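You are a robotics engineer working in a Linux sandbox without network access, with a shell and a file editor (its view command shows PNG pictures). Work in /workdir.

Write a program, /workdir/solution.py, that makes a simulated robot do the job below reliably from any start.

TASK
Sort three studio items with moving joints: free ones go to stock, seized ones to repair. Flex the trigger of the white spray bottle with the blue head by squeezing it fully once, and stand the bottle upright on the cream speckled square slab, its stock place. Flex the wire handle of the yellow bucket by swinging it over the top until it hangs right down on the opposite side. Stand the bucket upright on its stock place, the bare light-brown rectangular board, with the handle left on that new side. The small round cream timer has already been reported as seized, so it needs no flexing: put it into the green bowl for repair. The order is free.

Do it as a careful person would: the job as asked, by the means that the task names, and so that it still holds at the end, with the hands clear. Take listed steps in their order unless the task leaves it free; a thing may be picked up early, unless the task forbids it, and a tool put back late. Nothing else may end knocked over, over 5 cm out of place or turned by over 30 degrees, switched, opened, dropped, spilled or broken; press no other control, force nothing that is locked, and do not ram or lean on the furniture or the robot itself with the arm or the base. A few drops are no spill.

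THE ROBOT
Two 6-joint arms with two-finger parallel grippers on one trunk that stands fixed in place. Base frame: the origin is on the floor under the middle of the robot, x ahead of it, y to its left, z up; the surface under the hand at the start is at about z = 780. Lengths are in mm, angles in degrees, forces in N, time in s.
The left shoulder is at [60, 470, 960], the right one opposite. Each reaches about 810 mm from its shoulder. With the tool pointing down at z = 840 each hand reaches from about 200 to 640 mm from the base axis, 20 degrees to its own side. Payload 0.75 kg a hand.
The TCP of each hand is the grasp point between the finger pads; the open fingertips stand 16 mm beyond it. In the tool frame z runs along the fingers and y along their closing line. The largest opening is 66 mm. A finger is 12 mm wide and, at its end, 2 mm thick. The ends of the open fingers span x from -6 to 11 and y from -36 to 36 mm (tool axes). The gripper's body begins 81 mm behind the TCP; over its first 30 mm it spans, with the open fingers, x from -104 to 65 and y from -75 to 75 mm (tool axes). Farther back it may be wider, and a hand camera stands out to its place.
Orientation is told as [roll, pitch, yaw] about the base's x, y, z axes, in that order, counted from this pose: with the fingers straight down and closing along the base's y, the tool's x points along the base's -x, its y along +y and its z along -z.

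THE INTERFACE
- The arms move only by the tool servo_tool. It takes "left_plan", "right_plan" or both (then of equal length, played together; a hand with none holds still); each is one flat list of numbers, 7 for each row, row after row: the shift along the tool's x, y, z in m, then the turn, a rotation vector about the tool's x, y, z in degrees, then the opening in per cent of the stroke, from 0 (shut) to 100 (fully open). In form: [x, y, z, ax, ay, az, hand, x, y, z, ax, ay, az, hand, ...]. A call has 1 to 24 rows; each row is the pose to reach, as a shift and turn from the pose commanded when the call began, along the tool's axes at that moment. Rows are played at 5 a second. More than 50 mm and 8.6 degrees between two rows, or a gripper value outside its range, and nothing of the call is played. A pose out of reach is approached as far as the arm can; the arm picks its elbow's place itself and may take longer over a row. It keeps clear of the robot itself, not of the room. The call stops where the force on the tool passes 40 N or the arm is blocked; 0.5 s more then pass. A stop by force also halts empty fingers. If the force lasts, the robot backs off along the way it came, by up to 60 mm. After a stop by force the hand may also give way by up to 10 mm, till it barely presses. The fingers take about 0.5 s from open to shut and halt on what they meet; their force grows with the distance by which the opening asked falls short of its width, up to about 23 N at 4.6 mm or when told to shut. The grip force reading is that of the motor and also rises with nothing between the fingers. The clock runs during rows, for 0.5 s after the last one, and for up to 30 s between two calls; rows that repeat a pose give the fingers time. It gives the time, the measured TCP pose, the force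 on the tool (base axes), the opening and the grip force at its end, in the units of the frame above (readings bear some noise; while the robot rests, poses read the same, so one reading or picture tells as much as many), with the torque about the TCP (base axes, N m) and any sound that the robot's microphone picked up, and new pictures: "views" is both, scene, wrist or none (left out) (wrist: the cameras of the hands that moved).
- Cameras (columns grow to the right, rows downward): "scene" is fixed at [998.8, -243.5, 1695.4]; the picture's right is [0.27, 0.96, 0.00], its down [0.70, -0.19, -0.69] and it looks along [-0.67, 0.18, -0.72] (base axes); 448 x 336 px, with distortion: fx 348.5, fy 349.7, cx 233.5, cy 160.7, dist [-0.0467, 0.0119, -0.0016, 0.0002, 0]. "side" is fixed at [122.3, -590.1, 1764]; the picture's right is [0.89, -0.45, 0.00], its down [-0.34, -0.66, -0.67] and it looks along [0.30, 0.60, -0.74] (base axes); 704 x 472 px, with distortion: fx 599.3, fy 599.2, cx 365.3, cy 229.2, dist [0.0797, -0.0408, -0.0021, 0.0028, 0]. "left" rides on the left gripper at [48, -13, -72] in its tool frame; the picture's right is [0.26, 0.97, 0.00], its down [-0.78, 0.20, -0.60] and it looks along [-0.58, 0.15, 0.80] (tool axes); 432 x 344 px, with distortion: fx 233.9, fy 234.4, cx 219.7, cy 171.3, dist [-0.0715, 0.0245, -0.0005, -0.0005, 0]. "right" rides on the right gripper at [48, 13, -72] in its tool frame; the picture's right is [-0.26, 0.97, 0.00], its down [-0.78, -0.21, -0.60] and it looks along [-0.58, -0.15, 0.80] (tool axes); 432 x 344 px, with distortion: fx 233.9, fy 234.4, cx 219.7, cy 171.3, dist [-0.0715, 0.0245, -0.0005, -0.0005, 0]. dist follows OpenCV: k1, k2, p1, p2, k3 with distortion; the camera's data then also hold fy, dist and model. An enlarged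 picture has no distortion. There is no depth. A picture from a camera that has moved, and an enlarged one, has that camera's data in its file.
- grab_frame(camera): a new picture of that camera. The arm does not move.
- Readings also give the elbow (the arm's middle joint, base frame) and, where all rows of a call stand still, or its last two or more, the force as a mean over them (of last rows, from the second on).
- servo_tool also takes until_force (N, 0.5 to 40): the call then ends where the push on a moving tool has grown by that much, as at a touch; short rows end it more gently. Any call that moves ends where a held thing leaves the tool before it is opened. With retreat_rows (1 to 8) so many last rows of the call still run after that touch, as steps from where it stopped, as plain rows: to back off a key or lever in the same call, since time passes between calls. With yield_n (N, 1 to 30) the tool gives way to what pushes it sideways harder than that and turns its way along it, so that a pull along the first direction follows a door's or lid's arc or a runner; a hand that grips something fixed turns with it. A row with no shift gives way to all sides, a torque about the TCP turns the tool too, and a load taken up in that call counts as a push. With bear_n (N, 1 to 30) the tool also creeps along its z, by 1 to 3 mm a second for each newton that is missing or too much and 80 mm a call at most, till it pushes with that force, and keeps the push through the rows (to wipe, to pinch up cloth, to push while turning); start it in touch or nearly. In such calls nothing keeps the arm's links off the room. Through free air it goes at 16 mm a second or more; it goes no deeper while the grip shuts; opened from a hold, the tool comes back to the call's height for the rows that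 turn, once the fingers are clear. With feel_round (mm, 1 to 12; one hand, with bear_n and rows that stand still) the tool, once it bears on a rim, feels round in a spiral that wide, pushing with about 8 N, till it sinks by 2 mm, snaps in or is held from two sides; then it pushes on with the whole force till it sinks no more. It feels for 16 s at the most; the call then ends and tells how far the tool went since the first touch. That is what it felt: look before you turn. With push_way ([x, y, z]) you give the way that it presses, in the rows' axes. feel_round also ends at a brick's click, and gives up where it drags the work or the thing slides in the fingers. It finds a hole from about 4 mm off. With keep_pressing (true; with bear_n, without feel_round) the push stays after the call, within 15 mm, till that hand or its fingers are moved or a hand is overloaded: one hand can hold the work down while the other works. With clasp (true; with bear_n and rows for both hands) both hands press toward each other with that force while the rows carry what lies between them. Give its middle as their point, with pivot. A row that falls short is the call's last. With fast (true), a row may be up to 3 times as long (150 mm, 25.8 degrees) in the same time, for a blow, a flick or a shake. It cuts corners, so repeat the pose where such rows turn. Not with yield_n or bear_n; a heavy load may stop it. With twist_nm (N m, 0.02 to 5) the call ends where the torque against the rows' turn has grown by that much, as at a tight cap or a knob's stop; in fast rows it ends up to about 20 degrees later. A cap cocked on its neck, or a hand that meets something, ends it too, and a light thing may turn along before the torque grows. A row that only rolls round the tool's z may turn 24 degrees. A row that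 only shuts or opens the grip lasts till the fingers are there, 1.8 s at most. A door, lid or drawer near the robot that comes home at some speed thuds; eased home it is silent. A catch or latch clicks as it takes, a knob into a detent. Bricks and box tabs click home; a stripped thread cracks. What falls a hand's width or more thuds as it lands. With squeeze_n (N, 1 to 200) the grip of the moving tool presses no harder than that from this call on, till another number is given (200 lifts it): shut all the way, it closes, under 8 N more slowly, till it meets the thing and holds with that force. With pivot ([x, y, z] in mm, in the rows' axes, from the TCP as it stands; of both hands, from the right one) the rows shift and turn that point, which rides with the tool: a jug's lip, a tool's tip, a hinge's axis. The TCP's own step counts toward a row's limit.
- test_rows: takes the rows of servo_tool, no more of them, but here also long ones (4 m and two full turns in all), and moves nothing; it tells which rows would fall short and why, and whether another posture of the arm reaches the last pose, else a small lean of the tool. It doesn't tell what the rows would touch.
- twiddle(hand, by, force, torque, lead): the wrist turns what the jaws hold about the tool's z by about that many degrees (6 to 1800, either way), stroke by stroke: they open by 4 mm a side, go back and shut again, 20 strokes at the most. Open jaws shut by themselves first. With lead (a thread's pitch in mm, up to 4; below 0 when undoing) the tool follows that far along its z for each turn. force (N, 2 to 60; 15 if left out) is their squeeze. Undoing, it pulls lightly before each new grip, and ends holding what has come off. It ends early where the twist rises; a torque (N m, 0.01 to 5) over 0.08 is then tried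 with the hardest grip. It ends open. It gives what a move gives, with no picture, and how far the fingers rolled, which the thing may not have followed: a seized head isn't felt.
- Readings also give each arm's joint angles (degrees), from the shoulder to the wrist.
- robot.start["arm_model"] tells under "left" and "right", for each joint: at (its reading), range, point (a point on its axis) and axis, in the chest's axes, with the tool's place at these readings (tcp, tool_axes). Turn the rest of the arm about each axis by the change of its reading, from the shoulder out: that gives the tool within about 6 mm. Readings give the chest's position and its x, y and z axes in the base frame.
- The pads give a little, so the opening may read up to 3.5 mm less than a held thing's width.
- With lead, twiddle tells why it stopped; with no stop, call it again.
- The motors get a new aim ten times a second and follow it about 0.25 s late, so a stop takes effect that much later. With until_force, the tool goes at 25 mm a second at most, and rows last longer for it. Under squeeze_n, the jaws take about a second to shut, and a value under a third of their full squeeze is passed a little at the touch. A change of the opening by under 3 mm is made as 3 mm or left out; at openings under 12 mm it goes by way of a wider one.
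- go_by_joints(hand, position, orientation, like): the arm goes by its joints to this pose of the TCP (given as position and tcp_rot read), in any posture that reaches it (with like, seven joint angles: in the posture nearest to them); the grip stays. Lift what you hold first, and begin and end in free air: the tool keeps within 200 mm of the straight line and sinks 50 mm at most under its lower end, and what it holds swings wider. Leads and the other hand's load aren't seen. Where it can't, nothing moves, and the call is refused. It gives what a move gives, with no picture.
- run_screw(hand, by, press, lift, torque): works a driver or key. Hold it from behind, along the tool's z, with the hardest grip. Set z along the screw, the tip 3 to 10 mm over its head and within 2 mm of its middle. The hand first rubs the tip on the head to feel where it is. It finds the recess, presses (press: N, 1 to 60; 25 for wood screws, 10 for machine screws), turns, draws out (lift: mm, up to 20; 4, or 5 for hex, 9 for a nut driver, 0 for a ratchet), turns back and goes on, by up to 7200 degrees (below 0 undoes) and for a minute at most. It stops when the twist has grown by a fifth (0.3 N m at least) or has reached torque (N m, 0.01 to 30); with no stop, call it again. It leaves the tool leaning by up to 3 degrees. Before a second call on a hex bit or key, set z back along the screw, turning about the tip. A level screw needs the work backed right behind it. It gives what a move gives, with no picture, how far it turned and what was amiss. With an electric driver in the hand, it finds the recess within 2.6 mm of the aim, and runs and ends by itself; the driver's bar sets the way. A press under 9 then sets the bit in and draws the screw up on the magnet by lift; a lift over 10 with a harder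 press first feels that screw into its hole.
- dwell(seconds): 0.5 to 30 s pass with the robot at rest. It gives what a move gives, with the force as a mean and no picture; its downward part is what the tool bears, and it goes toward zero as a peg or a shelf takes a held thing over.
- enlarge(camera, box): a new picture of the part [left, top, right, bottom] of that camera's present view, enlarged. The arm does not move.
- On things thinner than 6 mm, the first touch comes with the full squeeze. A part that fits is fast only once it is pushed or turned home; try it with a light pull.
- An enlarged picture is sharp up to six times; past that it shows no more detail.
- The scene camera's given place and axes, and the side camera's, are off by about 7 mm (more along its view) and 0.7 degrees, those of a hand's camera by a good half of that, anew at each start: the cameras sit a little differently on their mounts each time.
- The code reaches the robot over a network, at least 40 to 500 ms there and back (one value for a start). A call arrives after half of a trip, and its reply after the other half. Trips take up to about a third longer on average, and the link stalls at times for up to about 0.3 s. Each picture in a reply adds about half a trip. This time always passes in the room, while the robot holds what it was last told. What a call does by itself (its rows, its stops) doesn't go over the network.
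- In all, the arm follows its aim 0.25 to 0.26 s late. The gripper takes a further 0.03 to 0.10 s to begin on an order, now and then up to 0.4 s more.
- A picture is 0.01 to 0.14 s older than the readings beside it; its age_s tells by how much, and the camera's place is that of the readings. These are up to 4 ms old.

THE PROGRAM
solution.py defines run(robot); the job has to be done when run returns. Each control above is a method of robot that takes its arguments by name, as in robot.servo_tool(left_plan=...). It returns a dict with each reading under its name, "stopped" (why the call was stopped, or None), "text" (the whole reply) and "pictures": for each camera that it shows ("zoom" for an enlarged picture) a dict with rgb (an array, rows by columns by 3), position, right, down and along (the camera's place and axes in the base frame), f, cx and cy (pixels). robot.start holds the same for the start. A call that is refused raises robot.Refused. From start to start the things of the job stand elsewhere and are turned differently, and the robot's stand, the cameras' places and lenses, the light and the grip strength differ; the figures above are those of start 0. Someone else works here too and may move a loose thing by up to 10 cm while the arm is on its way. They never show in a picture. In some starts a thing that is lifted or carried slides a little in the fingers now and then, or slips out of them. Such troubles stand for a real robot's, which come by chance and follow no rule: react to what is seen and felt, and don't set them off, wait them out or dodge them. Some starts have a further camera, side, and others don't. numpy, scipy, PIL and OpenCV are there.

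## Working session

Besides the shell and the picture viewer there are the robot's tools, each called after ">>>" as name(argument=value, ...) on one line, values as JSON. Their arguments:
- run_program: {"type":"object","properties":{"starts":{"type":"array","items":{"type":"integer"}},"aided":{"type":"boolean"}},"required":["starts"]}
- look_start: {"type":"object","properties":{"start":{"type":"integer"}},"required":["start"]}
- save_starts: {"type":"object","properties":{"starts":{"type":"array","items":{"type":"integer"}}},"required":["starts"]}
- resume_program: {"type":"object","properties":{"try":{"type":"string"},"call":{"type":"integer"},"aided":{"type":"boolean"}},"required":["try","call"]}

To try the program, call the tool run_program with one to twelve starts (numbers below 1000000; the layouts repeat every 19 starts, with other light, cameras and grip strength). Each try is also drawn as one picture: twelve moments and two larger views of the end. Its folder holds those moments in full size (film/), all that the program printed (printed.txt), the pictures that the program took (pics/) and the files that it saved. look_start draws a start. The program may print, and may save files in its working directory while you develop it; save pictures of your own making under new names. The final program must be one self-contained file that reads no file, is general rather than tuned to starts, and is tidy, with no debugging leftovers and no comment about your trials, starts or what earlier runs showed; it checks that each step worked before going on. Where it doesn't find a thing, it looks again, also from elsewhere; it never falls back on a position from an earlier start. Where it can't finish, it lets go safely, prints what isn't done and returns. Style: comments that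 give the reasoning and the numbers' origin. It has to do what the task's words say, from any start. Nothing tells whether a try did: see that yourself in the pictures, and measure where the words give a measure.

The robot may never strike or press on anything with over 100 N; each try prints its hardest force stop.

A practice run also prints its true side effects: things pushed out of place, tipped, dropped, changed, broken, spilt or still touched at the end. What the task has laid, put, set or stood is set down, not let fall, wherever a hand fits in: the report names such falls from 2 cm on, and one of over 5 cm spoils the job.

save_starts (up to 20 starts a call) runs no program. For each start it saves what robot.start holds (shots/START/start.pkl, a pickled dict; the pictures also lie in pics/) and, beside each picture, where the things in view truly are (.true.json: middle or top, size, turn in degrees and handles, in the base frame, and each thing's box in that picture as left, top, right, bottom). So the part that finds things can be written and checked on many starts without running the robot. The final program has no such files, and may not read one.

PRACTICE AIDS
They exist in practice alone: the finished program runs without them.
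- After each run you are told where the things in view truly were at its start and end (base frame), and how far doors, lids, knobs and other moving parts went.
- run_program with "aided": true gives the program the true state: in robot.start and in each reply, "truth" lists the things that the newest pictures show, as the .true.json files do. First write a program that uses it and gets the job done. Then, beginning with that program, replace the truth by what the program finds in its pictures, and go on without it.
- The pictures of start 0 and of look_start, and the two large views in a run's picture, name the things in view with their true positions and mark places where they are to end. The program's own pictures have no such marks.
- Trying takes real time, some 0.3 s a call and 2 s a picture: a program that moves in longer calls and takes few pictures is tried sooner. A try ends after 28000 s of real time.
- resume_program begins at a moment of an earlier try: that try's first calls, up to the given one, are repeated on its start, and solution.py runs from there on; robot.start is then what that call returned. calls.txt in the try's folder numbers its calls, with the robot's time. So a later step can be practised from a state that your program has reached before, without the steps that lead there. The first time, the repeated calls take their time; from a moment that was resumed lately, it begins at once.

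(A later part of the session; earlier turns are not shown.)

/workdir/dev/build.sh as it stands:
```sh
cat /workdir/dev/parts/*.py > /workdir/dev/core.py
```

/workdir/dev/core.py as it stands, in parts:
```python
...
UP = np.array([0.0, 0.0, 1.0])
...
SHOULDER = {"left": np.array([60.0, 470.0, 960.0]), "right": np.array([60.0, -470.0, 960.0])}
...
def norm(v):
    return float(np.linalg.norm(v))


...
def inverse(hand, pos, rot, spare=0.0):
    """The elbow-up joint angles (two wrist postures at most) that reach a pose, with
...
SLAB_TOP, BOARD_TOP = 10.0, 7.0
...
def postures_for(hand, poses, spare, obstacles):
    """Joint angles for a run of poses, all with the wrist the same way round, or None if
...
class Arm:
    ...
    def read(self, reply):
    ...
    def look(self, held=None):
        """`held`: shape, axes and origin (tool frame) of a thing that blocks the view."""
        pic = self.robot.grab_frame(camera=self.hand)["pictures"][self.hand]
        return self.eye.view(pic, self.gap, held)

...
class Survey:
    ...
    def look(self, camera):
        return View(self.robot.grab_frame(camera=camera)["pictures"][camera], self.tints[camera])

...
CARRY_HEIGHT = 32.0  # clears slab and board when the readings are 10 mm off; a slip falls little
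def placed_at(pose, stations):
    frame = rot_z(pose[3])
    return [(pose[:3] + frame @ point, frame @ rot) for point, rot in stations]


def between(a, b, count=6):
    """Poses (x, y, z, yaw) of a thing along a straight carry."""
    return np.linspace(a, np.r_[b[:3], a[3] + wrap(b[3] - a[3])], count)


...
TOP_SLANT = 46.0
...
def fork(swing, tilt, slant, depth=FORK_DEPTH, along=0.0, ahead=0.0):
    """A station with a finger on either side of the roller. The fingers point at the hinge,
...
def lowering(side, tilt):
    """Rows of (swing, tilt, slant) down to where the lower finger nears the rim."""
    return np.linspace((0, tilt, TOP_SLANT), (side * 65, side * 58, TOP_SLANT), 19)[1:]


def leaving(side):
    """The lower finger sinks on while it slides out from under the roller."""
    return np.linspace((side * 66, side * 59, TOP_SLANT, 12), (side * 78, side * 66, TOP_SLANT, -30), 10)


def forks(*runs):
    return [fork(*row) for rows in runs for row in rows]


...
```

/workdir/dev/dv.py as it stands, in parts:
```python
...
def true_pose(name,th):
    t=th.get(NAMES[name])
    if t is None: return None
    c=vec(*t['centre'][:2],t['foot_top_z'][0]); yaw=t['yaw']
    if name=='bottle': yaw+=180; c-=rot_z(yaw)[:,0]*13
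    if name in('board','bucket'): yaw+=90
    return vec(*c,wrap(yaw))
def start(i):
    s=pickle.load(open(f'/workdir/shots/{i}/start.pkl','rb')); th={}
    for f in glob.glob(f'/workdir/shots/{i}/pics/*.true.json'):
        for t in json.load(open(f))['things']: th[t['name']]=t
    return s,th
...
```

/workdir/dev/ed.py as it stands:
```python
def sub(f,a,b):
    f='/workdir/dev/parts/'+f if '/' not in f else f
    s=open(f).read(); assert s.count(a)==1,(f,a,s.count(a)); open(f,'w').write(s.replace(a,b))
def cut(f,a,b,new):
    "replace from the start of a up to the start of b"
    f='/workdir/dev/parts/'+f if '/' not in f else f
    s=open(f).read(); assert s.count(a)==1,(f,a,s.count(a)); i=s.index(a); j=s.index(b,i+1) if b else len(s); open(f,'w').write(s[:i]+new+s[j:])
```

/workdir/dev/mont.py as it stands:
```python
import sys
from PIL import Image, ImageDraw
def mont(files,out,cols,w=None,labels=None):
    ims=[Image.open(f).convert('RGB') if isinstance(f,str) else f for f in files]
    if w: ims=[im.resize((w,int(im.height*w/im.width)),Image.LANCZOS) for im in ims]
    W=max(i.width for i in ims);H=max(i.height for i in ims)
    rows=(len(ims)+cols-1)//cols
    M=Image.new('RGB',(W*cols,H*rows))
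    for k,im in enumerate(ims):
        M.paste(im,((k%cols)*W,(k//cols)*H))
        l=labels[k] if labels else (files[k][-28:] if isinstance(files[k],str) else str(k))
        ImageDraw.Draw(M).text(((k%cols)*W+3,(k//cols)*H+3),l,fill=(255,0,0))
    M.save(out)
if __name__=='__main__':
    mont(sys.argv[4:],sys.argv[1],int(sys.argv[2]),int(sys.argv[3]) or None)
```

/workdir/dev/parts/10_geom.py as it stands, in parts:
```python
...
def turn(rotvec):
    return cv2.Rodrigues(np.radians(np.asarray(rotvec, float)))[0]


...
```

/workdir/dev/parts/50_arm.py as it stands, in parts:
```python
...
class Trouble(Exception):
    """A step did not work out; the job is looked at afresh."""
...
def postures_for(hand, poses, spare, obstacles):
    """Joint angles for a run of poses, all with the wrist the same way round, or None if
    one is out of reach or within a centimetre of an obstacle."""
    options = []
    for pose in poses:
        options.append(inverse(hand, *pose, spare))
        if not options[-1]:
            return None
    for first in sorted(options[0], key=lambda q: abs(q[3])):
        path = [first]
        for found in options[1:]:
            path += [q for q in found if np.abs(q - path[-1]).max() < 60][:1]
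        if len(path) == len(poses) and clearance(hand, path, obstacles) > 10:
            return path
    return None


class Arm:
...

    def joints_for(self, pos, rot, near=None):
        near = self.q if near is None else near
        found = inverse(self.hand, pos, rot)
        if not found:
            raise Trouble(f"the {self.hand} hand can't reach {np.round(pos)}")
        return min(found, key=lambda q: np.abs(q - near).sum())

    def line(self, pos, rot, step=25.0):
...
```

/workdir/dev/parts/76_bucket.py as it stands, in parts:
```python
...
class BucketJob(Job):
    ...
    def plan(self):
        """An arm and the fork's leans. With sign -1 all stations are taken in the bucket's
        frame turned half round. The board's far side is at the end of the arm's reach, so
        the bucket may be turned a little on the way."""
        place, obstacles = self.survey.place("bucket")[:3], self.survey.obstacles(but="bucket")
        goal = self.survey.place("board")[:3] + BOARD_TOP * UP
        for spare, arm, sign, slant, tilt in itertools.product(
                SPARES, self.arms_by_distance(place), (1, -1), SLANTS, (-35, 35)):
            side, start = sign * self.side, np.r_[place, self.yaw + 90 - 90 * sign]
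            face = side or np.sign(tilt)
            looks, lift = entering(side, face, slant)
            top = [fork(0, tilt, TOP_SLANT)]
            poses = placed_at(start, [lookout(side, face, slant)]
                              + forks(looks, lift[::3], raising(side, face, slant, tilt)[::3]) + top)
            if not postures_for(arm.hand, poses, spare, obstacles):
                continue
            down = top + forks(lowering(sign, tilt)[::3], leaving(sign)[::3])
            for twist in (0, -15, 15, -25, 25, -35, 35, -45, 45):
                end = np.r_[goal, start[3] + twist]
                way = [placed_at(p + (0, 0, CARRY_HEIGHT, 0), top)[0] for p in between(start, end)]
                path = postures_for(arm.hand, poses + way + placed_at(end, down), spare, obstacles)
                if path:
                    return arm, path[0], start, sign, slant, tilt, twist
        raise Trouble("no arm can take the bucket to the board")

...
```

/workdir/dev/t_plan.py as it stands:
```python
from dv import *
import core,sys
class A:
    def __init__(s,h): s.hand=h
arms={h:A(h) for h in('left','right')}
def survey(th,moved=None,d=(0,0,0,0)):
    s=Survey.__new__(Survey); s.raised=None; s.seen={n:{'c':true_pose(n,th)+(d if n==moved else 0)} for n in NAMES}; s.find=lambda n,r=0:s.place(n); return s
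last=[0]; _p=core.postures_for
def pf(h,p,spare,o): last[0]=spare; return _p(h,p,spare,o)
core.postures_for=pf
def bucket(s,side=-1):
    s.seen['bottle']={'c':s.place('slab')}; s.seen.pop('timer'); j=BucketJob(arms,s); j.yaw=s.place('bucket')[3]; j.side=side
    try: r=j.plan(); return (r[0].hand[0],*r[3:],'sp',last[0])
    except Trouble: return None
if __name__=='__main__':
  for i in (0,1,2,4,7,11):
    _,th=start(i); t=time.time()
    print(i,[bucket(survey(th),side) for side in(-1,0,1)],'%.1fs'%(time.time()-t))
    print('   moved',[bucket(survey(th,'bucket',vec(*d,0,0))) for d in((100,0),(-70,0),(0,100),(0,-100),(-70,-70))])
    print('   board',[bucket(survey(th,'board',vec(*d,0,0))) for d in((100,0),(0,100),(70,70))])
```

```bash
cd /workdir/dev; cat dv.py; cat > t_reach.py <<'E'
from dv import *
import core
for i in (0,1,2,4,7,11):
    _,th=start(i); b=true_pose('board',th); goal=b[:3]+BOARD_TOP*UP
    print(i,'board',b)
    for tilt in (-35,):
      out=[]
      for tw in (0,-15,-25,-35,-45,-55,-65):
        P=placed_at(np.r_[goal,tw],[fork(0,tilt,TOP_SLANT)]+forks(lowering(1,tilt),leaving(1)))
        d=[norm(p-199.8*r[:,2]-SHOULDER['right']) for p,r in P]
        sp=max([s for s in (0,3,7,12,16,20) if postures_for('right',P[::3],s,[])] or [-1])
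        out.append('%d:%d(%d)'%(tw,606-max(d),sp))
      print('  ',out)
E
python3 t_reach.py; grep -n "plan\|hanging\|follow [1-6]" ../runs/025_start5/log.txt | tail -22
```

```text
from core import *
import json,pickle,glob,time
from PIL import Image
from mont import mont
np.set_printoptions(precision=1,suppress=True,linewidth=170)
NAMES={'timer':'kitchen timer','bowl':'scrap bowl','slab':'kiln shelf','board':'spare board','bottle':'water sprayer','bucket':'reclaim bucket'}
SHAPES={'timer':TIMER,'bowl':BOWL,'slab':SLAB,'board':BOARD,'bottle':BOTTLE,'bucket':BUCKET}
def true_pose(name,th):
    t=th.get(NAMES[name])
    if t is None: return None
    c=vec(*t['centre'][:2],t['foot_top_z'][0]); yaw=t['yaw']
    if name=='bottle': yaw+=180; c-=rot_z(yaw)[:,0]*13
    if name in('board','bucket'): yaw+=90
    return vec(*c,wrap(yaw))
def start(i):
    s=pickle.load(open(f'/workdir/shots/{i}/start.pkl','rb')); th={}
    for f in glob.glob(f'/workdir/shots/{i}/pics/*.true.json'):
        for t in json.load(open(f))['things']: th[t['name']]=t
    return s,th
def loadpic(path):
    p=json.load(open(path.replace('.png','.json'))); p['rgb']=np.array(Image.open(path).convert('RGB')); return p
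def overlay(view,items,scale=2,crop=None):
    im=cv2.resize(view.rgb.clip(0,255).astype(np.uint8),None,fx=scale,fy=scale,interpolation=cv2.INTER_CUBIC); allp=[]
    for shape,(rot,shift) in items:
        pts,n,names=outline(view,shape,rot,shift,200*len(shape.parts)**.5); uv=view.pixels(pts@rot.T+shift); allp.append(uv)
        for u in uv:
            if np.abs(u).max()<3000: cv2.circle(im,tuple(int(round(scale*(v+.5)-.5)) for v in u),1,(255,0,0),-1)
    im=Image.fromarray(im)
    if crop:
        uv=np.concatenate(allp); ins=np.all((uv>0)&(uv<view.size),1); uv=uv[ins] if ins.sum()>3 else np.array([[0,0],view.size]); c=(uv.min(0)+uv.max(0))/2*scale; h=max(np.ptp(uv,axis=0).max()*scale*.6,40); im=im.crop(tuple(int(v) for v in(c[0]-h,c[1]-h,c[0]+h,c[1]+h))).resize((crop,crop))
    return im
def rot_of(rpy): return Rotation.from_euler('xyz',rpy,degrees=True).as_matrix()@TOOL_DOWN
def eye_of(s,hand): return Eye(s['pictures'][hand],vec(*s[hand+'_position']),rot_of(s[hand+'_tcp_rot']),66)
def spy(run):
    d=sorted(glob.glob(f'/workdir/runs/{run}*'))[0]; return pickle.load(open(d+'/spy.pkl','rb'))
0 board [400.  20. 780.   0.]
   ['0:-134(-1)', '-15:-54(-1)', '-25:-1(-1)', '-35:29(7)', '-45:17(7)', '-55:-2(-1)', '-65:-24(-1)']
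1 board [ 400. -130.  780.    0.]
   ['0:-85(-1)', '-15:-17(-1)', '-25:32(12)', '-35:85(20)', '-45:116(20)', '-55:106(20)', '-65:87(20)']
2 board [350.  20. 780.   0.]
   ['0:-90(-1)', '-15:-9(-1)', '-25:37(12)', '-35:49(12)', '-45:31(12)', '-55:10(7)', '-65:-11(-1)']
4 board [400. -30. 780.   0.]
   ['0:-114(-1)', '-15:-38(-1)', '-25:16(7)', '-35:56(16)', '-45:54(16)', '-55:36(12)', '-65:15(7)']
7 board [450. -80. 780.   0.]
   ['0:-145(-1)', '-15:-73(-1)', '-25:-20(-1)', '-35:33(12)', '-45:64(16)', '-55:53(16)', '-65:34(12)']
11 board [350.  70. 780.   0.]
   ['0:-114(-1)', '-15:-31(-1)', '-25:9(3)', '-35:10(3)', '-45:-8(-1)', '-55:-29(-1)', '-65:-53(-1)']
95:176 185s plan right (array([ 472.7, -289.5,  780.4,   -6. ]), 1, -15, -35, -25)
140:237 238s hanging [-9.6 33.3  0.   2.3 -0.4  0. ]
144:246 245s hanging [ 6.4 -3.5  0.   1.1  0.7  0. ]
149:265 250s hanging [1.3 4.  0.  0.7 0.7 0. ]
162:279 267s   follow 14: roller 0.75+0.83 d [1.1 0.4] sw 17.3 rim 0.77 d [-0.2  0.1  0.1] -> [418.1 -31.1 776.1 -24.   -0.1  -4.   -2.8]
164:281 268s   follow 22: roller 0.73+0.87 d [ 0.7 -1. ] sw 24.6 rim 0.77 d [-1.1  0.5  0.6] -> [416.6 -29.7 775.9 -23.7  -0.2  -4.2  -3.5]
166:283 270s   follow 29: roller 0.72+0.87 d [0.4 0.2] sw 31.5 rim 0.71 d [-0.5  0.3  0.3] -> [415.9 -28.8 776.6 -23.6  -0.1  -3.5  -4. ]
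168:285 272s   follow 36: roller 0.73+0.85 d [ 0.4 -0.4] sw 39.2 rim 0.72 d [ 0.2 -0.  -0.2] -> [415.4 -28.2 776.6 -23.4  -0.1  -3.   -4.3]
```

```bash
cd /workdir/dev; cat > t_reach2.py <<'E'
from dv import *
import core
for i in (0,11,7):
    _,th=start(i); b=true_pose('board',th); goal=b[:3]+BOARD_TOP*UP
    print(i,'board',b)
    for tw in (-15,-25,-35):
      for lag in (-45,-35,-20,-7,10):
        out=[]
        for sw,dep in ((0,14),(20,14),(40,14),(55,14),(65,14),(78,-30)):
            p,r=placed_at(np.r_[goal,tw],[fork(sw,sw+lag,TOP_SLANT,dep)])[0]
            q=inverse('right',p,r)
            out.append('%4d(%s)'%(606-norm(p-199.8*r[:,2]-SHOULDER['right']),' '.join('%4d'%v for v in min(q,key=lambda q:abs(q[3]))[3:5]) if q else '    -    '))
        print('  tw',tw,'lag %3d'%lag,*out)
E
python3 t_reach2.py
```

```text
0 board [400.  20. 780.   0.]
  tw -15 lag -45   67( -26   42)   32(   2   55)    2(  21   75)  -13(    -    )  -22(    -    )  -30(    -    )
  tw -15 lag -35   54( -14   48)   19(  10   64)   -8(    -    )  -24(    -    )  -31(    -    )  -41(    -    )
  tw -15 lag -20   36(   1   58)    2(  21   79)  -23(    -    )  -36(    -    )  -42(    -    )  -51(    -    )
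  tw -15 lag  -7   22(  13   67)   -8(    -    )  -32(    -    )  -43(    -    )  -47(    -    )  -55(    -    )
  tw -15 lag  10    9(  27   77)  -19(    -    )  -38(    -    )  -46(    -    )  -47(    -    )  -51(    -    )
  tw -25 lag -45   55( -38   51)   37(  -9   55)   23(  13   63)   15(  28   69)   13(  37   72)   16(  49   79)
  tw -25 lag -35   46( -26   54)   28(   0   60)   14(  22   69)    8(  36   74)    6(  44   77)    9(  56   84)
  tw -25 lag -20   34( -10   59)   17(  14   68)    5(  34   77)    1(  47   82)    0(  55   84)    3(  67   89)
  tw -25 lag  -7   26(   3   64)   10(  25   74)    0(  44   83)   -1(    -    )   -1(    -    )    2(  76   90)
  tw -25 lag  10   19(  19   69)    6(  39   79)    0(    -    )   -1(    -    )    0(  78   85)    7(  88   90)
  tw -35 lag -45   39( -46   61)   37( -21   58)   39(   4   57)   43(  22   57)   47(  34   58)   64(  49   65)
  tw -35 lag -35   33( -35   62)   32( -10   60)   35(  14   60)   40(  32   60)   45(  43   61)   61(  57   69)
  tw -35 lag -20   27( -20   64)   28(   4   63)   32(  29   63)   38(  45   64)   43(  56   66)   60(  68   74)
  tw -35 lag  -7   25(  -7   65)   26(  17   65)   32(  41   65)   39(  57   67)   45(  67   69)   62(  78   77)
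  tw -35 lag  10   25(   9   65)   29(  34   65)   36(  56   67)   44(  71   70)   50(  80   72)   70( -89  -81)
11 board [350.  70. 780.   0.]
  tw -15 lag -45   47( -33   49)   22(  -5   58)    2(  15   73)   -8(    -    )  -12(    -    )  -12(    -    )
  tw -15 lag -35   36( -21   54)   12(   3   66)   -6(    -    )  -16(    -    )  -20(    -    )  -21(    -    )
  tw -15 lag -20   22(  -5   62)    0(    -    )  -17(    -    )  -25(    -    )  -28(    -    )  -28(    -    )
  tw -15 lag  -7   12(   6   69)   -9(    -    )  -24(    -    )  -30(    -    )  -31(    -    )  -30(    -    )
  tw -15 lag  10    2(  21   78)  -15(    -    )  -27(    -    )  -30(    -    )  -30(    -    )  -26(    -    )
  tw -25 lag -45   32( -42   59)   24( -16   60)   20(   7   62)   20(  24   64)   22(  34   65)   35(  48   70)
  tw -25 lag -35   25( -31   62)   18(  -6   64)   15(  16   66)   16(  32   68)   18(  42   68)   30(  56   74)
  tw -25 lag -20   17( -16   65)   11(   7   69)   10(  29   71)   12(  45   72)   15(  54   72)   27(  67   79)
  tw -25 lag  -7   12(  -3   68)    8(  19   72)    8(  41   74)   11(  55   74)   15(  65   74)   29(  77   81)
  tw -25 lag  10   10(  12   70)    8(  35   73)   10(  55   74)   14(  69   75)   19(  78   76)   35(  89   83)
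  tw -35 lag -45   13( -48   71)   22( -26   65)   35(  -3   58)   46(  16   54)   55(  29   52)   81(  47   57)
  tw -35 lag -35   10( -38   73)   20( -16   66)   34(   7   59)   46(  26   55)   55(  39   54)   81(  56   60)
  tw -35 lag -20    7( -25   73)   19(  -2   65)   35(  23   59)   48(  42   57)   57(  54   58)   84(  70   65)
  tw -35 lag  -7    8( -13   72)   22(  10   64)   38(  36   59)   52(  55   59)   61(  67   60)   89(  80   69)
  tw -35 lag  10   14(   2   67)   29(  28   61)   46(  54   59)   60(  72   61)   69(  82   64)   98( -85  -75)
7 board [450. -80. 780.   0.]
  tw -15 lag -45  108( -10   34)   58(  15   53)   16(  29   74)   -8(    -    )  -21(    -    )  -42(    -    )
  tw -15 lag -35   92(   1   42)   42(  21   62)    1(  35   86)  -21(    -    )  -33(    -    )  -55(    -    )
  tw -15 lag -20   68(  14   55)   20(  30   76)  -17(    -    )  -37(    -    )  -46(    -    )  -69(    -    )
  tw -15 lag  -7   49(  23   66)    4(  38   88)  -29(    -    )  -46(    -    )  -53(    -    )  -74(    -    )
  tw -15 lag  10   30(  35   78)  -10(    -    )  -39(    -    )  -52(    -    )  -56(    -    )  -72(    -    )
  tw -25 lag -45  102( -29   39)   67(   3   50)   38(  24   64)   22(  35   73)   13(  43   79)    2(  53   93)
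  tw -25 lag -35   89( -15   44)   54(  12   57)   26(  30   71)   11(  42   81)    4(  49   86)   -7(    -    )
  tw -25 lag -20   70(   1   53)   37(  24   67)   12(  41   82)    0(    -    )   -5(    -    )  -17(    -    )
  tw -25 lag  -7   57(  14   60)   25(  34   76)    3(  50   89)   -7(    -    )  -10(    -    )  -20(    -    )
  tw -25 lag  10   43(  29   69)   15(  46   83)   -2(    -    )   -9(    -    )  -11(    -    )  -17(    -    )
  tw -35 lag -45   91( -41   48)   72( -10   50)   58(  16   56)   51(  31   62)   48(  41   66)   49(  52   76)
  tw -35 lag -35   81( -28   50)   63(   1   54)   50(  25   62)   44(  39   68)   42(  48   71)   42(  58   81)
  tw -35 lag -20   69( -10   54)   52(  16   61)   40(  37   69)   36(  50   74)   36(  58   77)   36(  68   87)
  tw -35 lag  -7   60(   3   58)   45(  27   66)   35(  47   74)   33(  60   78)   34(  67   81)   35(  76   90)
  tw -35 lag  10   53(  20   63)   40(  42   72)   34(  60   78)   34(  72   82)   36(  79   84)   41(  88   93)
```

```bash
cd /workdir/dev; python3 - <<'E'
from ed import *
sub('76_bucket.py','''            for twist in (0, -15, 15, -25, 25, -35, 35, -45, 45):
                end = np.r_[goal, start[3] + twist]
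                way = [placed_at(p + (0, 0, CARRY_HEIGHT, 0), top)[0] for p in between(start, end)]
                path = postures_for(arm.hand, poses + way + placed_at(end, down), spare, obstacles)
                if path:
                    return arm, path[0], start, sign, slant, tilt, twist
''','''            options = []
            for twist in range(-60, 61, 5):
                end = np.r_[goal, start[3] + twist]
                way = [placed_at(p + (0, 0, CARRY_HEIGHT, 0), top)[0] for p in between(start, end)]
                path = postures_for(arm.hand, way + placed_at(end, down), spare, obstacles)
                if path and postures_for(arm.hand, poses + way, spare, obstacles):
                    # Wanted: the elbow well bent, and then the least turn.
                    options.append((min(60, *(q[2] for q in path)) - 0.1 * abs(twist), twist))
            if options:
                posture = postures_for(arm.hand, poses, spare, obstacles)[0]
                return arm, posture, start, sign, slant, tilt, max(options)[1]
''')
sub('50_arm.py','''        found = inverse(self.hand, pos, rot)
        if not found:
            raise Trouble(f"the {self.hand} hand can't reach {np.round(pos)}")
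        return min(found, key=lambda q: np.abs(q - near).sum())
''','''        away = np.cross(rot[:, 2], pos - SHOULDER[self.hand])
        for tip in np.arange(0, 8.1, 0.5):
            found = inverse(self.hand, pos, turn(tip * away / norm(away)) @ rot, spare=2)
            if found:
                return min(found, key=lambda q: np.abs(q - near).sum())
        raise Trouble(f"the {self.hand} hand can't reach {np.round(pos)}")
''')
sub('50_arm.py','''    def joints_for(self, pos, rot, near=None):
''','''    def joints_for(self, pos, rot, near=None):
        """At the end of the arm's reach the fingers may point outward by up to 8 degrees
        more than asked; each degree brings the wrist about 3 mm nearer."""
''')
E
sh build.sh; python3 t_plan.py
```

```text
0 [('r', 1, -15, -35, -30, 'sp', 7), ('r', 1, -15, -35, -30, 'sp', 7), None] 0.3s
   moved [('r', 1, -15, -35, -30, 'sp', 7), ('r', 1, -15, 35, -60, 'sp', 12), ('r', 1, -15, -35, -30, 'sp', 7), ('r', 1, -15, -35, -30, 'sp', 7), ('r', 1, -15, -35, -30, 'sp', 7)]
   board [None, None, None]
1 [('r', 1, -15, -35, -30, 'sp', 12), ('r', 1, -15, -35, -30, 'sp', 12), None] 0.2s
   moved [('r', 1, -15, -35, -30, 'sp', 12), ('r', 1, -15, -35, -30, 'sp', 7), ('r', 1, -15, -35, -30, 'sp', 12), ('r', 1, -55, -35, -30, 'sp', 12), ('r', 1, -35, -35, -30, 'sp', 3)]
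   board [('r', 1, -15, -35, -50, 'sp', 12), ('r', 1, -15, -35, -35, 'sp', 12), ('r', 1, -15, -35, -40, 'sp', 12)]
2 [('r', 1, -15, -35, -25, 'sp', 12), ('r', 1, -15, -35, -25, 'sp', 12), None] 0.1s
   moved [('r', 1, -15, -35, -25, 'sp', 12), ('r', 1, -15, -35, -25, 'sp', 7), ('r', 1, -15, -35, -25, 'sp', 12), ('r', 1, -15, -35, -25, 'sp', 12), ('r', 1, -15, -35, -25, 'sp', 7)]
   board [('r', 1, -15, 35, -60, 'sp', 7), None, None]
4 [('r', 1, -15, -35, -35, 'sp', 12), ('r', 1, -15, -35, -35, 'sp', 12), None] 0.1s
   moved [('r', 1, -15, -35, -30, 'sp', 12), ('r', 1, -15, -35, -35, 'sp', 12), ('r', 1, -15, -35, -35, 'sp', 12), ('r', 1, -15, -35, -35, 'sp', 12), ('r', 1, -15, -35, -35, 'sp', 7)]
   board [None, None, None]
7 [('r', 1, -15, -35, -40, 'sp', 12), ('r', 1, -15, -35, -40, 'sp', 12), None] 0.2s
   moved [None, ('r', 1, -15, -35, -40, 'sp', 12), ('r', 1, -15, -35, -40, 'sp', 12), ('r', 1, -35, -35, -40, 'sp', 12), ('r', 1, -35, -35, -40, 'sp', 12)]
   board [None, None, None]
11 [('r', 1, -15, 35, -40, 'sp', 7), ('r', 1, -15, -35, -25, 'sp', 3), None] 0.4s
   moved [('r', 1, -15, -35, -25, 'sp', 3), ('r', 1, -15, 35, -55, 'sp', 7), ('r', 1, -15, -35, -25, 'sp', 3), ('r', 1, -15, -35, -25, 'sp', 3), ('r', 1, -15, 35, -55, 'sp', 7)]
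   board [None, None, None]
```

```bash
cd /workdir/dev; grep -n "plan" ../runs/025_start11/log.txt ../runs/025_start7/log.txt; cat > parts/00_head.py <<'E'
"""Sorts three studio items: the seized timer goes into the bowl, the spray bottle is squeezed
once and stood on the slab, and the bucket is stood on the board with its handle swung over.

The fixed cameras tell roughly where things are. The hands truly lie up to 25 mm and 6 degrees
from their readings, so every grip is guided by the hand's own camera, look by look. Each step
is checked by the fingers' gap or by a picture; if it fails, the hand puts back what it holds,
clears away, and the job is taken up again from what the cameras then show.
"""

E
cp ../solution.py stub.py; cat stub.py; sh build.sh; cp core.py ../solution.py; python3 -c "import ast;ast.parse(open('../solution.py').read())"; wc ../solution.py
```

```text
../runs/025_start11/log.txt:111:198 272s plan right (array([ 435.3, -194.4,  780.4,    0. ]), 1, -15, 35, -35)
../runs/025_start7/log.txt:117:213 272s plan right (array([ 527.7, -347.6,  780.8,    0. ]), 1, -15, -35, -35)
import sys; sys.path.insert(0,'/workdir/dev')
from harness import run
 1559  9439 76290 ../solution.py
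```

>>> run_program(starts=[209,213,218])

```text
start 209: the program ran to its end; ended at 307 s after 269 calls; force stops 0; side effects: none; picture: runs/026_start209/film.png
truly, at the start (base frame, mm): kitchen timer middle [304.0, 220.0, 797.0], turned 9.0 degrees; scrap bowl middle [324.0, 389.0, 806.0], turned 92.0 degrees; reclaim bucket handle middle [347.0, -240.0, 1018.0], turned to 93.0 degrees (shut 93.0, open -93.0); trigger of the water sprayer middle [570.0, 92.0, 939.0], turned to -0.0 degrees (shut 0.0, open 22.0); water sprayer middle [570.0, 63.0, 882.0], turned -90.0 degrees; kiln shelf middle [531.0, 311.0, 785.0], turned -85.0 degrees; reclaim bucket middle [480.0, -240.0, 912.0], turned -90.0 degrees; spare board middle [400.0, 20.0, 783.0], turned -90.0 degrees; dial middle [304.0, 220.0, 828.0], turned to 0.0 degrees (shut 0.0, open 355.0)
truly, at the end (base frame, mm): kitchen timer middle [327.0, 385.0, 804.0], turned 39.0 degrees; scrap bowl middle [325.0, 389.0, 806.0], turned 92.0 degrees; reclaim bucket handle middle [515.0, -46.0, 1025.0], turned to -93.0 degrees (shut 93.0, open -93.0); trigger of the water sprayer middle [529.0, 353.0, 949.0], turned to -0.0 degrees (shut 0.0, open 22.0); water sprayer middle [530.0, 324.0, 892.0], turned -89.0 degrees; kiln shelf middle [531.0, 311.0, 785.0], turned -85.0 degrees; reclaim bucket middle [402.0, 23.0, 919.0], turned -122.0 degrees; spare board middle [400.0, 20.0, 783.0], turned -90.0 degrees; dial middle [327.0, 385.0, 835.0], turned to 0.0 degrees (shut 0.0, open 355.0)
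truly, parts that move: reclaim bucket handle turns from 93 (shut) to -93 (open) degrees: 93 at the start, -93 to 93 on the way, -93 at the end; trigger of the water sprayer turns from 0 (shut) to 22 (open) degrees: -0 at the start, -0 to 22 on the way, -0 at the end; dial turns from 0 (shut) to 355 (open) degrees: 0 at the start, 0 to 0 on the way, 0 at the end
done: timer into the bowl
spray bottle flexed and on the slab: the left arm took another posture; looking again
done: spray bottle flexed and on the slab
done: bucket handle swung over and bucket on the board

start 213: the program ran to its end; ended at 412 s after 309 calls; force stops 0; side effects: none; picture: runs/026_start213/film.png
truly, at the start (base frame, mm): kitchen timer middle [393.0, 163.0, 797.0], turned -102.0 degrees; scrap bowl middle [353.0, 393.0, 806.0], turned -71.0 degrees; reclaim bucket handle middle [347.0, -290.0, 1018.0], turned to 93.0 degrees (shut 93.0, open -93.0); trigger of the water sprayer middle [570.0, 42.0, 939.0], turned to -0.0 degrees (shut 0.0, open 22.0); water sprayer middle [570.0, 13.0, 882.0], turned -90.0 degrees; kiln shelf middle [545.0, 250.0, 785.0], turned -4.0 degrees; reclaim bucket middle [480.0, -290.0, 912.0], turned -90.0 degrees; spare board middle [400.0, -30.0, 783.0], turned -90.0 degrees
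truly, at the end (base frame, mm): kitchen timer middle [353.0, 390.0, 804.0], turned -73.0 degrees; scrap bowl middle [354.0, 393.0, 806.0], turned -71.0 degrees; reclaim bucket handle middle [515.0, -95.0, 1025.0], turned to -93.0 degrees (shut 93.0, open -93.0); trigger of the water sprayer middle [547.0, 292.0, 949.0], turned to -0.0 degrees (shut 0.0, open 22.0); water sprayer middle [546.0, 263.0, 892.0], turned -92.0 degrees; kiln shelf middle [545.0, 250.0, 785.0], turned -4.0 degrees; reclaim bucket middle [399.0, -31.0, 919.0], turned -119.0 degrees; spare board middle [400.0, -30.0, 783.0], turned -90.0 degrees; dial middle [353.0, 390.0, 835.0], turned to 0.1 degrees (shut 0.0, open 355.0)
truly, parts that move: reclaim bucket handle turns from 93 (shut) to -93 (open) degrees: 93 at the start, -93 to 93 on the way, -93 at the end; trigger of the water sprayer turns from 0 (shut) to 22 (open) degrees: -0 at the start, -0 to 22 on the way, -0 at the end; dial turns from 0 (shut) to 355 (open) degrees: 0 at the start, 0 to 0.1 on the way, 0.1 at the end
done: timer into the bowl
spray bottle flexed and on the slab: the left arm took another posture; looking again
done: spray bottle flexed and on the slab
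bucket handle swung over and bucket on the board: the bucket is no longer where it was; looking again
done: bucket handle swung over and bucket on the board

start 218: the program ran to its end; ended at 321 s after 281 calls; force stops 0; side effects: none; picture: runs/026_start218/film.png
truly, at the start (base frame, mm): kitchen timer middle [273.0, 227.0, 797.0], turned 109.0 degrees; scrap bowl middle [302.0, 491.0, 806.0], turned 40.0 degrees; reclaim bucket handle middle [297.0, -240.0, 1018.0], turned to 93.0 degrees (shut 93.0, open -93.0); trigger of the water sprayer middle [520.0, 92.0, 939.0], turned to -0.0 degrees (shut 0.0, open 22.0); water sprayer middle [520.0, 63.0, 882.0], turned -90.0 degrees; kiln shelf middle [494.0, 289.0, 785.0], turned 87.0 degrees; reclaim bucket middle [430.0, -240.0, 912.0], turned -90.0 degrees; spare board middle [350.0, 20.0, 783.0], turned -90.0 degrees; dial middle [273.0, 227.0, 828.0], turned to 0.0 degrees (shut 0.0, open 355.0); pat of clay middle [553.0, -496.0, 800.0], turned -2.0 degrees; pat of clay middle [553.0, -400.0, 800.0], turned -90.0 degrees
truly, at the end (base frame, mm): kitchen timer middle [305.0, 491.0, 804.0], turned 158.0 degrees; scrap bowl middle [303.0, 491.0, 806.0], turned 40.0 degrees; reclaim bucket handle middle [473.0, -26.0, 1025.0], turned to -93.0 degrees (shut 93.0, open -93.0); trigger of the water sprayer middle [496.0, 328.0, 949.0], turned to -0.0 degrees (shut 0.0, open 22.0); water sprayer middle [496.0, 299.0, 892.0], turned -90.0 degrees; kiln shelf middle [494.0, 289.0, 785.0], turned 87.0 degrees; reclaim bucket middle [349.0, 22.0, 919.0], turned -111.0 degrees; spare board middle [350.0, 20.0, 783.0], turned -90.0 degrees; dial middle [305.0, 491.0, 835.0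], turned to 0.1 degrees (shut 0.0, open 355.0); pat of clay middle [553.0, -496.0, 800.0], turned -2.0 degrees; pat of clay middle [553.0, -400.0, 800.0], turned -90.0 degrees
truly, parts that move: reclaim bucket handle turns from 93 (shut) to -93 (open) degrees: 93 at the start, -93 to 93 on the way, -93 at the end; trigger of the water sprayer turns from 0 (shut) to 22 (open) degrees: -0 at the start, -0 to 22 on the way, -0 at the end; dial turns from 0 (shut) to 355 (open) degrees: 0 at the start, 0 to 0.1 on the way, 0.1 at the end
done: timer into the bowl
done: spray bottle flexed and on the slab
done: bucket handle swung over and bucket on the board
```

```bash
cd /workdir; cp solution.py dev/fallback_v1.py; cp dev/stub.py solution.py; ls runs/026_start209; head -c 600 runs/026_start209/calls.txt; echo; awk '{print substr($0,1,150)}' runs/026_start209/calls.txt | sed -n 60,135p
```

```text
calls.txt
film
film.png
pics
printed.txt
solution.py
1 0.2 s grab_frame
2 0.5 s enlarge
3 0.8 s grab_frame
4 1.0 s enlarge
5 1.3 s grab_frame
6 1.6 s enlarge
7 1.9 s grab_frame
8 2.1 s enlarge
9 2.4 s grab_frame
10 3.2 s enlarge
11 3.6 s grab_frame
12 4.7 s enlarge
13 5.1 s enlarge
14 5.5 s enlarge
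15 5.8 s grab_frame
16 6.3 s enlarge
17 6.6 s grab_frame
18 7.1 s enlarge
19 7.4 s grab_frame
20 7.7 s enlarge
21 7.9 s grab_frame
22 8.2 s enlarge
23 8.5 s grab_frame
24 10.3 s enlarge
25 10.5 s enlarge
26 10.8 s enlarge
27 11.1 s grab_frame
28 12.4 s enlarge
29 12.7 s grab_frame
30 12.9 s enlarge
31 13.2 s grab_frame
32 13.5 s enlarge
33 13.7 s grab
60 50.0 s servo_tool
61 51.8 s servo_tool
62 54.3 s servo_tool
63 56.1 s servo_tool
64 56.3 s grab_frame
65 59.0 s servo_tool
66 60.8 s servo_tool
67 60.9 s grab_frame
68 61.1 s enlarge
69 61.4 s grab_frame
70 62.2 s enlarge
71 62.6 s grab_frame
72 63.8 s enlarge
73 64.2 s enlarge
74 64.5 s enlarge
75 70.4 s servo_tool
76 75.9 s servo_tool
77 77.5 s servo_tool
78 77.7 s grab_frame
79 79.5 s servo_tool
80 79.6 s grab_frame
81 81.0 s servo_tool
82 81.2 s grab_frame
83 82.4 s servo_tool
84 82.6 s grab_frame
85 83.8 s servo_tool
86 84.0 s grab_frame
87 85.2 s servo_tool
88 86.3 s servo_tool
89 86.5 s grab_frame
90 88.3 s servo_tool
91 89.4 s servo_tool
92 90.7 s servo_tool
93 93.1 s servo_tool
94 94.8 s servo_tool
95 96.4 s servo_tool
96 98.3 s servo_tool
97 99.5 s servo_tool
98 100.6 s servo_tool
99 101.8 s servo_tool
100 103.0 s servo_tool
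101 104.2 s servo_tool
102 104.3 s grab_frame
103 105.5 s servo_tool
104 105.7 s grab_frame
105 106.9 s servo_tool
106 108.2 s servo_tool
107 108.3 s grab_frame
108 110.4 s servo_tool
109 111.4 s servo_tool
110 111.6 s grab_frame
111 114.0 s servo_tool
112 119.5 s servo_tool
113 121.3 s servo_tool
114 122.2 s servo_tool
115 123.9 s servo_tool
116 126.2 s servo_tool
117 131.0 s servo_tool
118 131.2 s grab_frame
119 131.4 s enlarge
120 131.9 s grab_frame
121 132.6 s enlarge
122 133.0 s grab_frame
123 134.3 s enlarge
124 140.0 s servo_tool
125 145.4 s servo_tool
126 146.9 s servo_tool
127 147.1 s grab_frame
128 148.8 s servo_tool
129 149.0 s grab_frame
130 150.6 s servo_tool
131 151.7 s servo_tool
132 151.8 s grab_frame
133 153.8 s servo_tool
134 155.7 s servo_tool
135 157.8 s servo_tool
```

>>> run_program(starts=[209,213], aided=true)

```text
start 209: the program ran to its end; ended at 319 s after 287 calls; force stops 0; side effects: none; picture: runs/027_start209/film.png
truly, at the start (base frame, mm): kitchen timer middle [304.0, 220.0, 797.0], turned 9.0 degrees; scrap bowl middle [324.0, 389.0, 806.0], turned 92.0 degrees; reclaim bucket handle middle [347.0, -240.0, 1018.0], turned to 93.0 degrees (shut 93.0, open -93.0); trigger of the water sprayer middle [570.0, 92.0, 939.0], turned to -0.0 degrees (shut 0.0, open 22.0); water sprayer middle [570.0, 63.0, 882.0], turned -90.0 degrees; kiln shelf middle [531.0, 311.0, 785.0], turned -85.0 degrees; reclaim bucket middle [480.0, -240.0, 912.0], turned -90.0 degrees; spare board middle [400.0, 20.0, 783.0], turned -90.0 degrees; dial middle [304.0, 220.0, 828.0], turned to 0.0 degrees (shut 0.0, open 355.0)
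truly, at the end (base frame, mm): kitchen timer middle [322.0, 386.0, 804.0], turned 39.0 degrees; scrap bowl middle [325.0, 389.0, 806.0], turned 92.0 degrees; reclaim bucket handle middle [508.0, -54.0, 1025.0], turned to -93.0 degrees (shut 93.0, open -93.0); trigger of the water sprayer middle [535.0, 357.0, 949.0], turned to -0.0 degrees (shut 0.0, open 22.0); water sprayer middle [534.0, 327.0, 892.0], turned -91.0 degrees; kiln shelf middle [531.0, 311.0, 785.0], turned -85.0 degrees; reclaim bucket middle [399.0, 21.0, 919.0], turned -124.0 degrees; spare board middle [400.0, 20.0, 783.0], turned -90.0 degrees; dial middle [322.0, 386.0, 835.0], turned to 0.0 degrees (shut 0.0, open 355.0)
truly, parts that move: reclaim bucket handle turns from 93 (shut) to -93 (open) degrees: 93 at the start, -93 to 93 on the way, -93 at the end; trigger of the water sprayer turns from 0 (shut) to 22 (open) degrees: -0 at the start, -0 to 22 on the way, -0 at the end; dial turns from 0 (shut) to 355 (open) degrees: 0 at the start, 0 to 0 on the way, 0 at the end
done: timer into the bowl
spray bottle flexed and on the slab: the bottle is no longer where it was; looking again
done: spray bottle flexed and on the slab
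done: bucket handle swung over and bucket on the board

start 213: the program ran to its end; ended at 421 s after 299 calls; force stops 0; side effects: none; picture: runs/027_start213/film.png
truly, at the start (base frame, mm): kitchen timer middle [393.0, 163.0, 797.0], turned -102.0 degrees; scrap bowl middle [353.0, 393.0, 806.0], turned -71.0 degrees; reclaim bucket handle middle [347.0, -290.0, 1018.0], turned to 93.0 degrees (shut 93.0, open -93.0); trigger of the water sprayer middle [570.0, 42.0, 939.0], turned to -0.0 degrees (shut 0.0, open 22.0); water sprayer middle [570.0, 13.0, 882.0], turned -90.0 degrees; kiln shelf middle [545.0, 250.0, 785.0], turned -4.0 degrees; reclaim bucket middle [480.0, -290.0, 912.0], turned -90.0 degrees; spare board middle [400.0, -30.0, 783.0], turned -90.0 degrees
truly, at the end (base frame, mm): kitchen timer middle [354.0, 389.0, 804.0], turned -73.0 degrees; scrap bowl middle [354.0, 392.0, 806.0], turned -71.0 degrees; reclaim bucket handle middle [617.0, -279.0, 1018.0], turned to -93.0 degrees (shut 93.0, open -93.0); trigger of the water sprayer middle [549.0, 293.0, 949.0], turned to -0.0 degrees (shut 0.0, open 22.0); water sprayer middle [548.0, 264.0, 892.0], turned -92.0 degrees; kiln shelf middle [545.0, 250.0, 785.0], turned -4.0 degrees; reclaim bucket middle [484.0, -277.0, 912.0], turned -91.0 degrees; spare board middle [400.0, -30.0, 783.0], turned -90.0 degrees; dial middle [354.0, 389.0, 835.0], turned to 0.1 degrees (shut 0.0, open 355.0)
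truly, parts that move: reclaim bucket handle turns from 93 (shut) to -93 (open) degrees: 93 at the start, -93 to 93 on the way, -93 at the end; trigger of the water sprayer turns from 0 (shut) to 22 (open) degrees: -0 at the start, -0 to 22 on the way, -0 at the end; dial turns from 0 (shut) to 355 (open) degrees: 0 at the start, 0 to 0.1 on the way, 0.1 at the end
done: timer into the bowl
done: spray bottle flexed and on the slab
bucket handle swung over and bucket on the board: the right arm was stopped: stopped in row 7 (right hand): the held thing left the tool; the commanded pose is now the measured one; looking again
bucket handle swung over and bucket on the board: the bucket's handle is not to be seen; looking again
bucket handle swung over and bucket on the board: the bucket's handle is not to be seen; looking again
bucket handle swung over and bucket on the board: the bucket's handle is not to be seen; looking again
bucket handle swung over and bucket on the board: the bucket's handle is not to be seen; looking again
bucket handle swung over and bucket on the board: the bucket's handle is not to be seen; looking again
NOT done: bucket handle swung over and bucket on the board
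```

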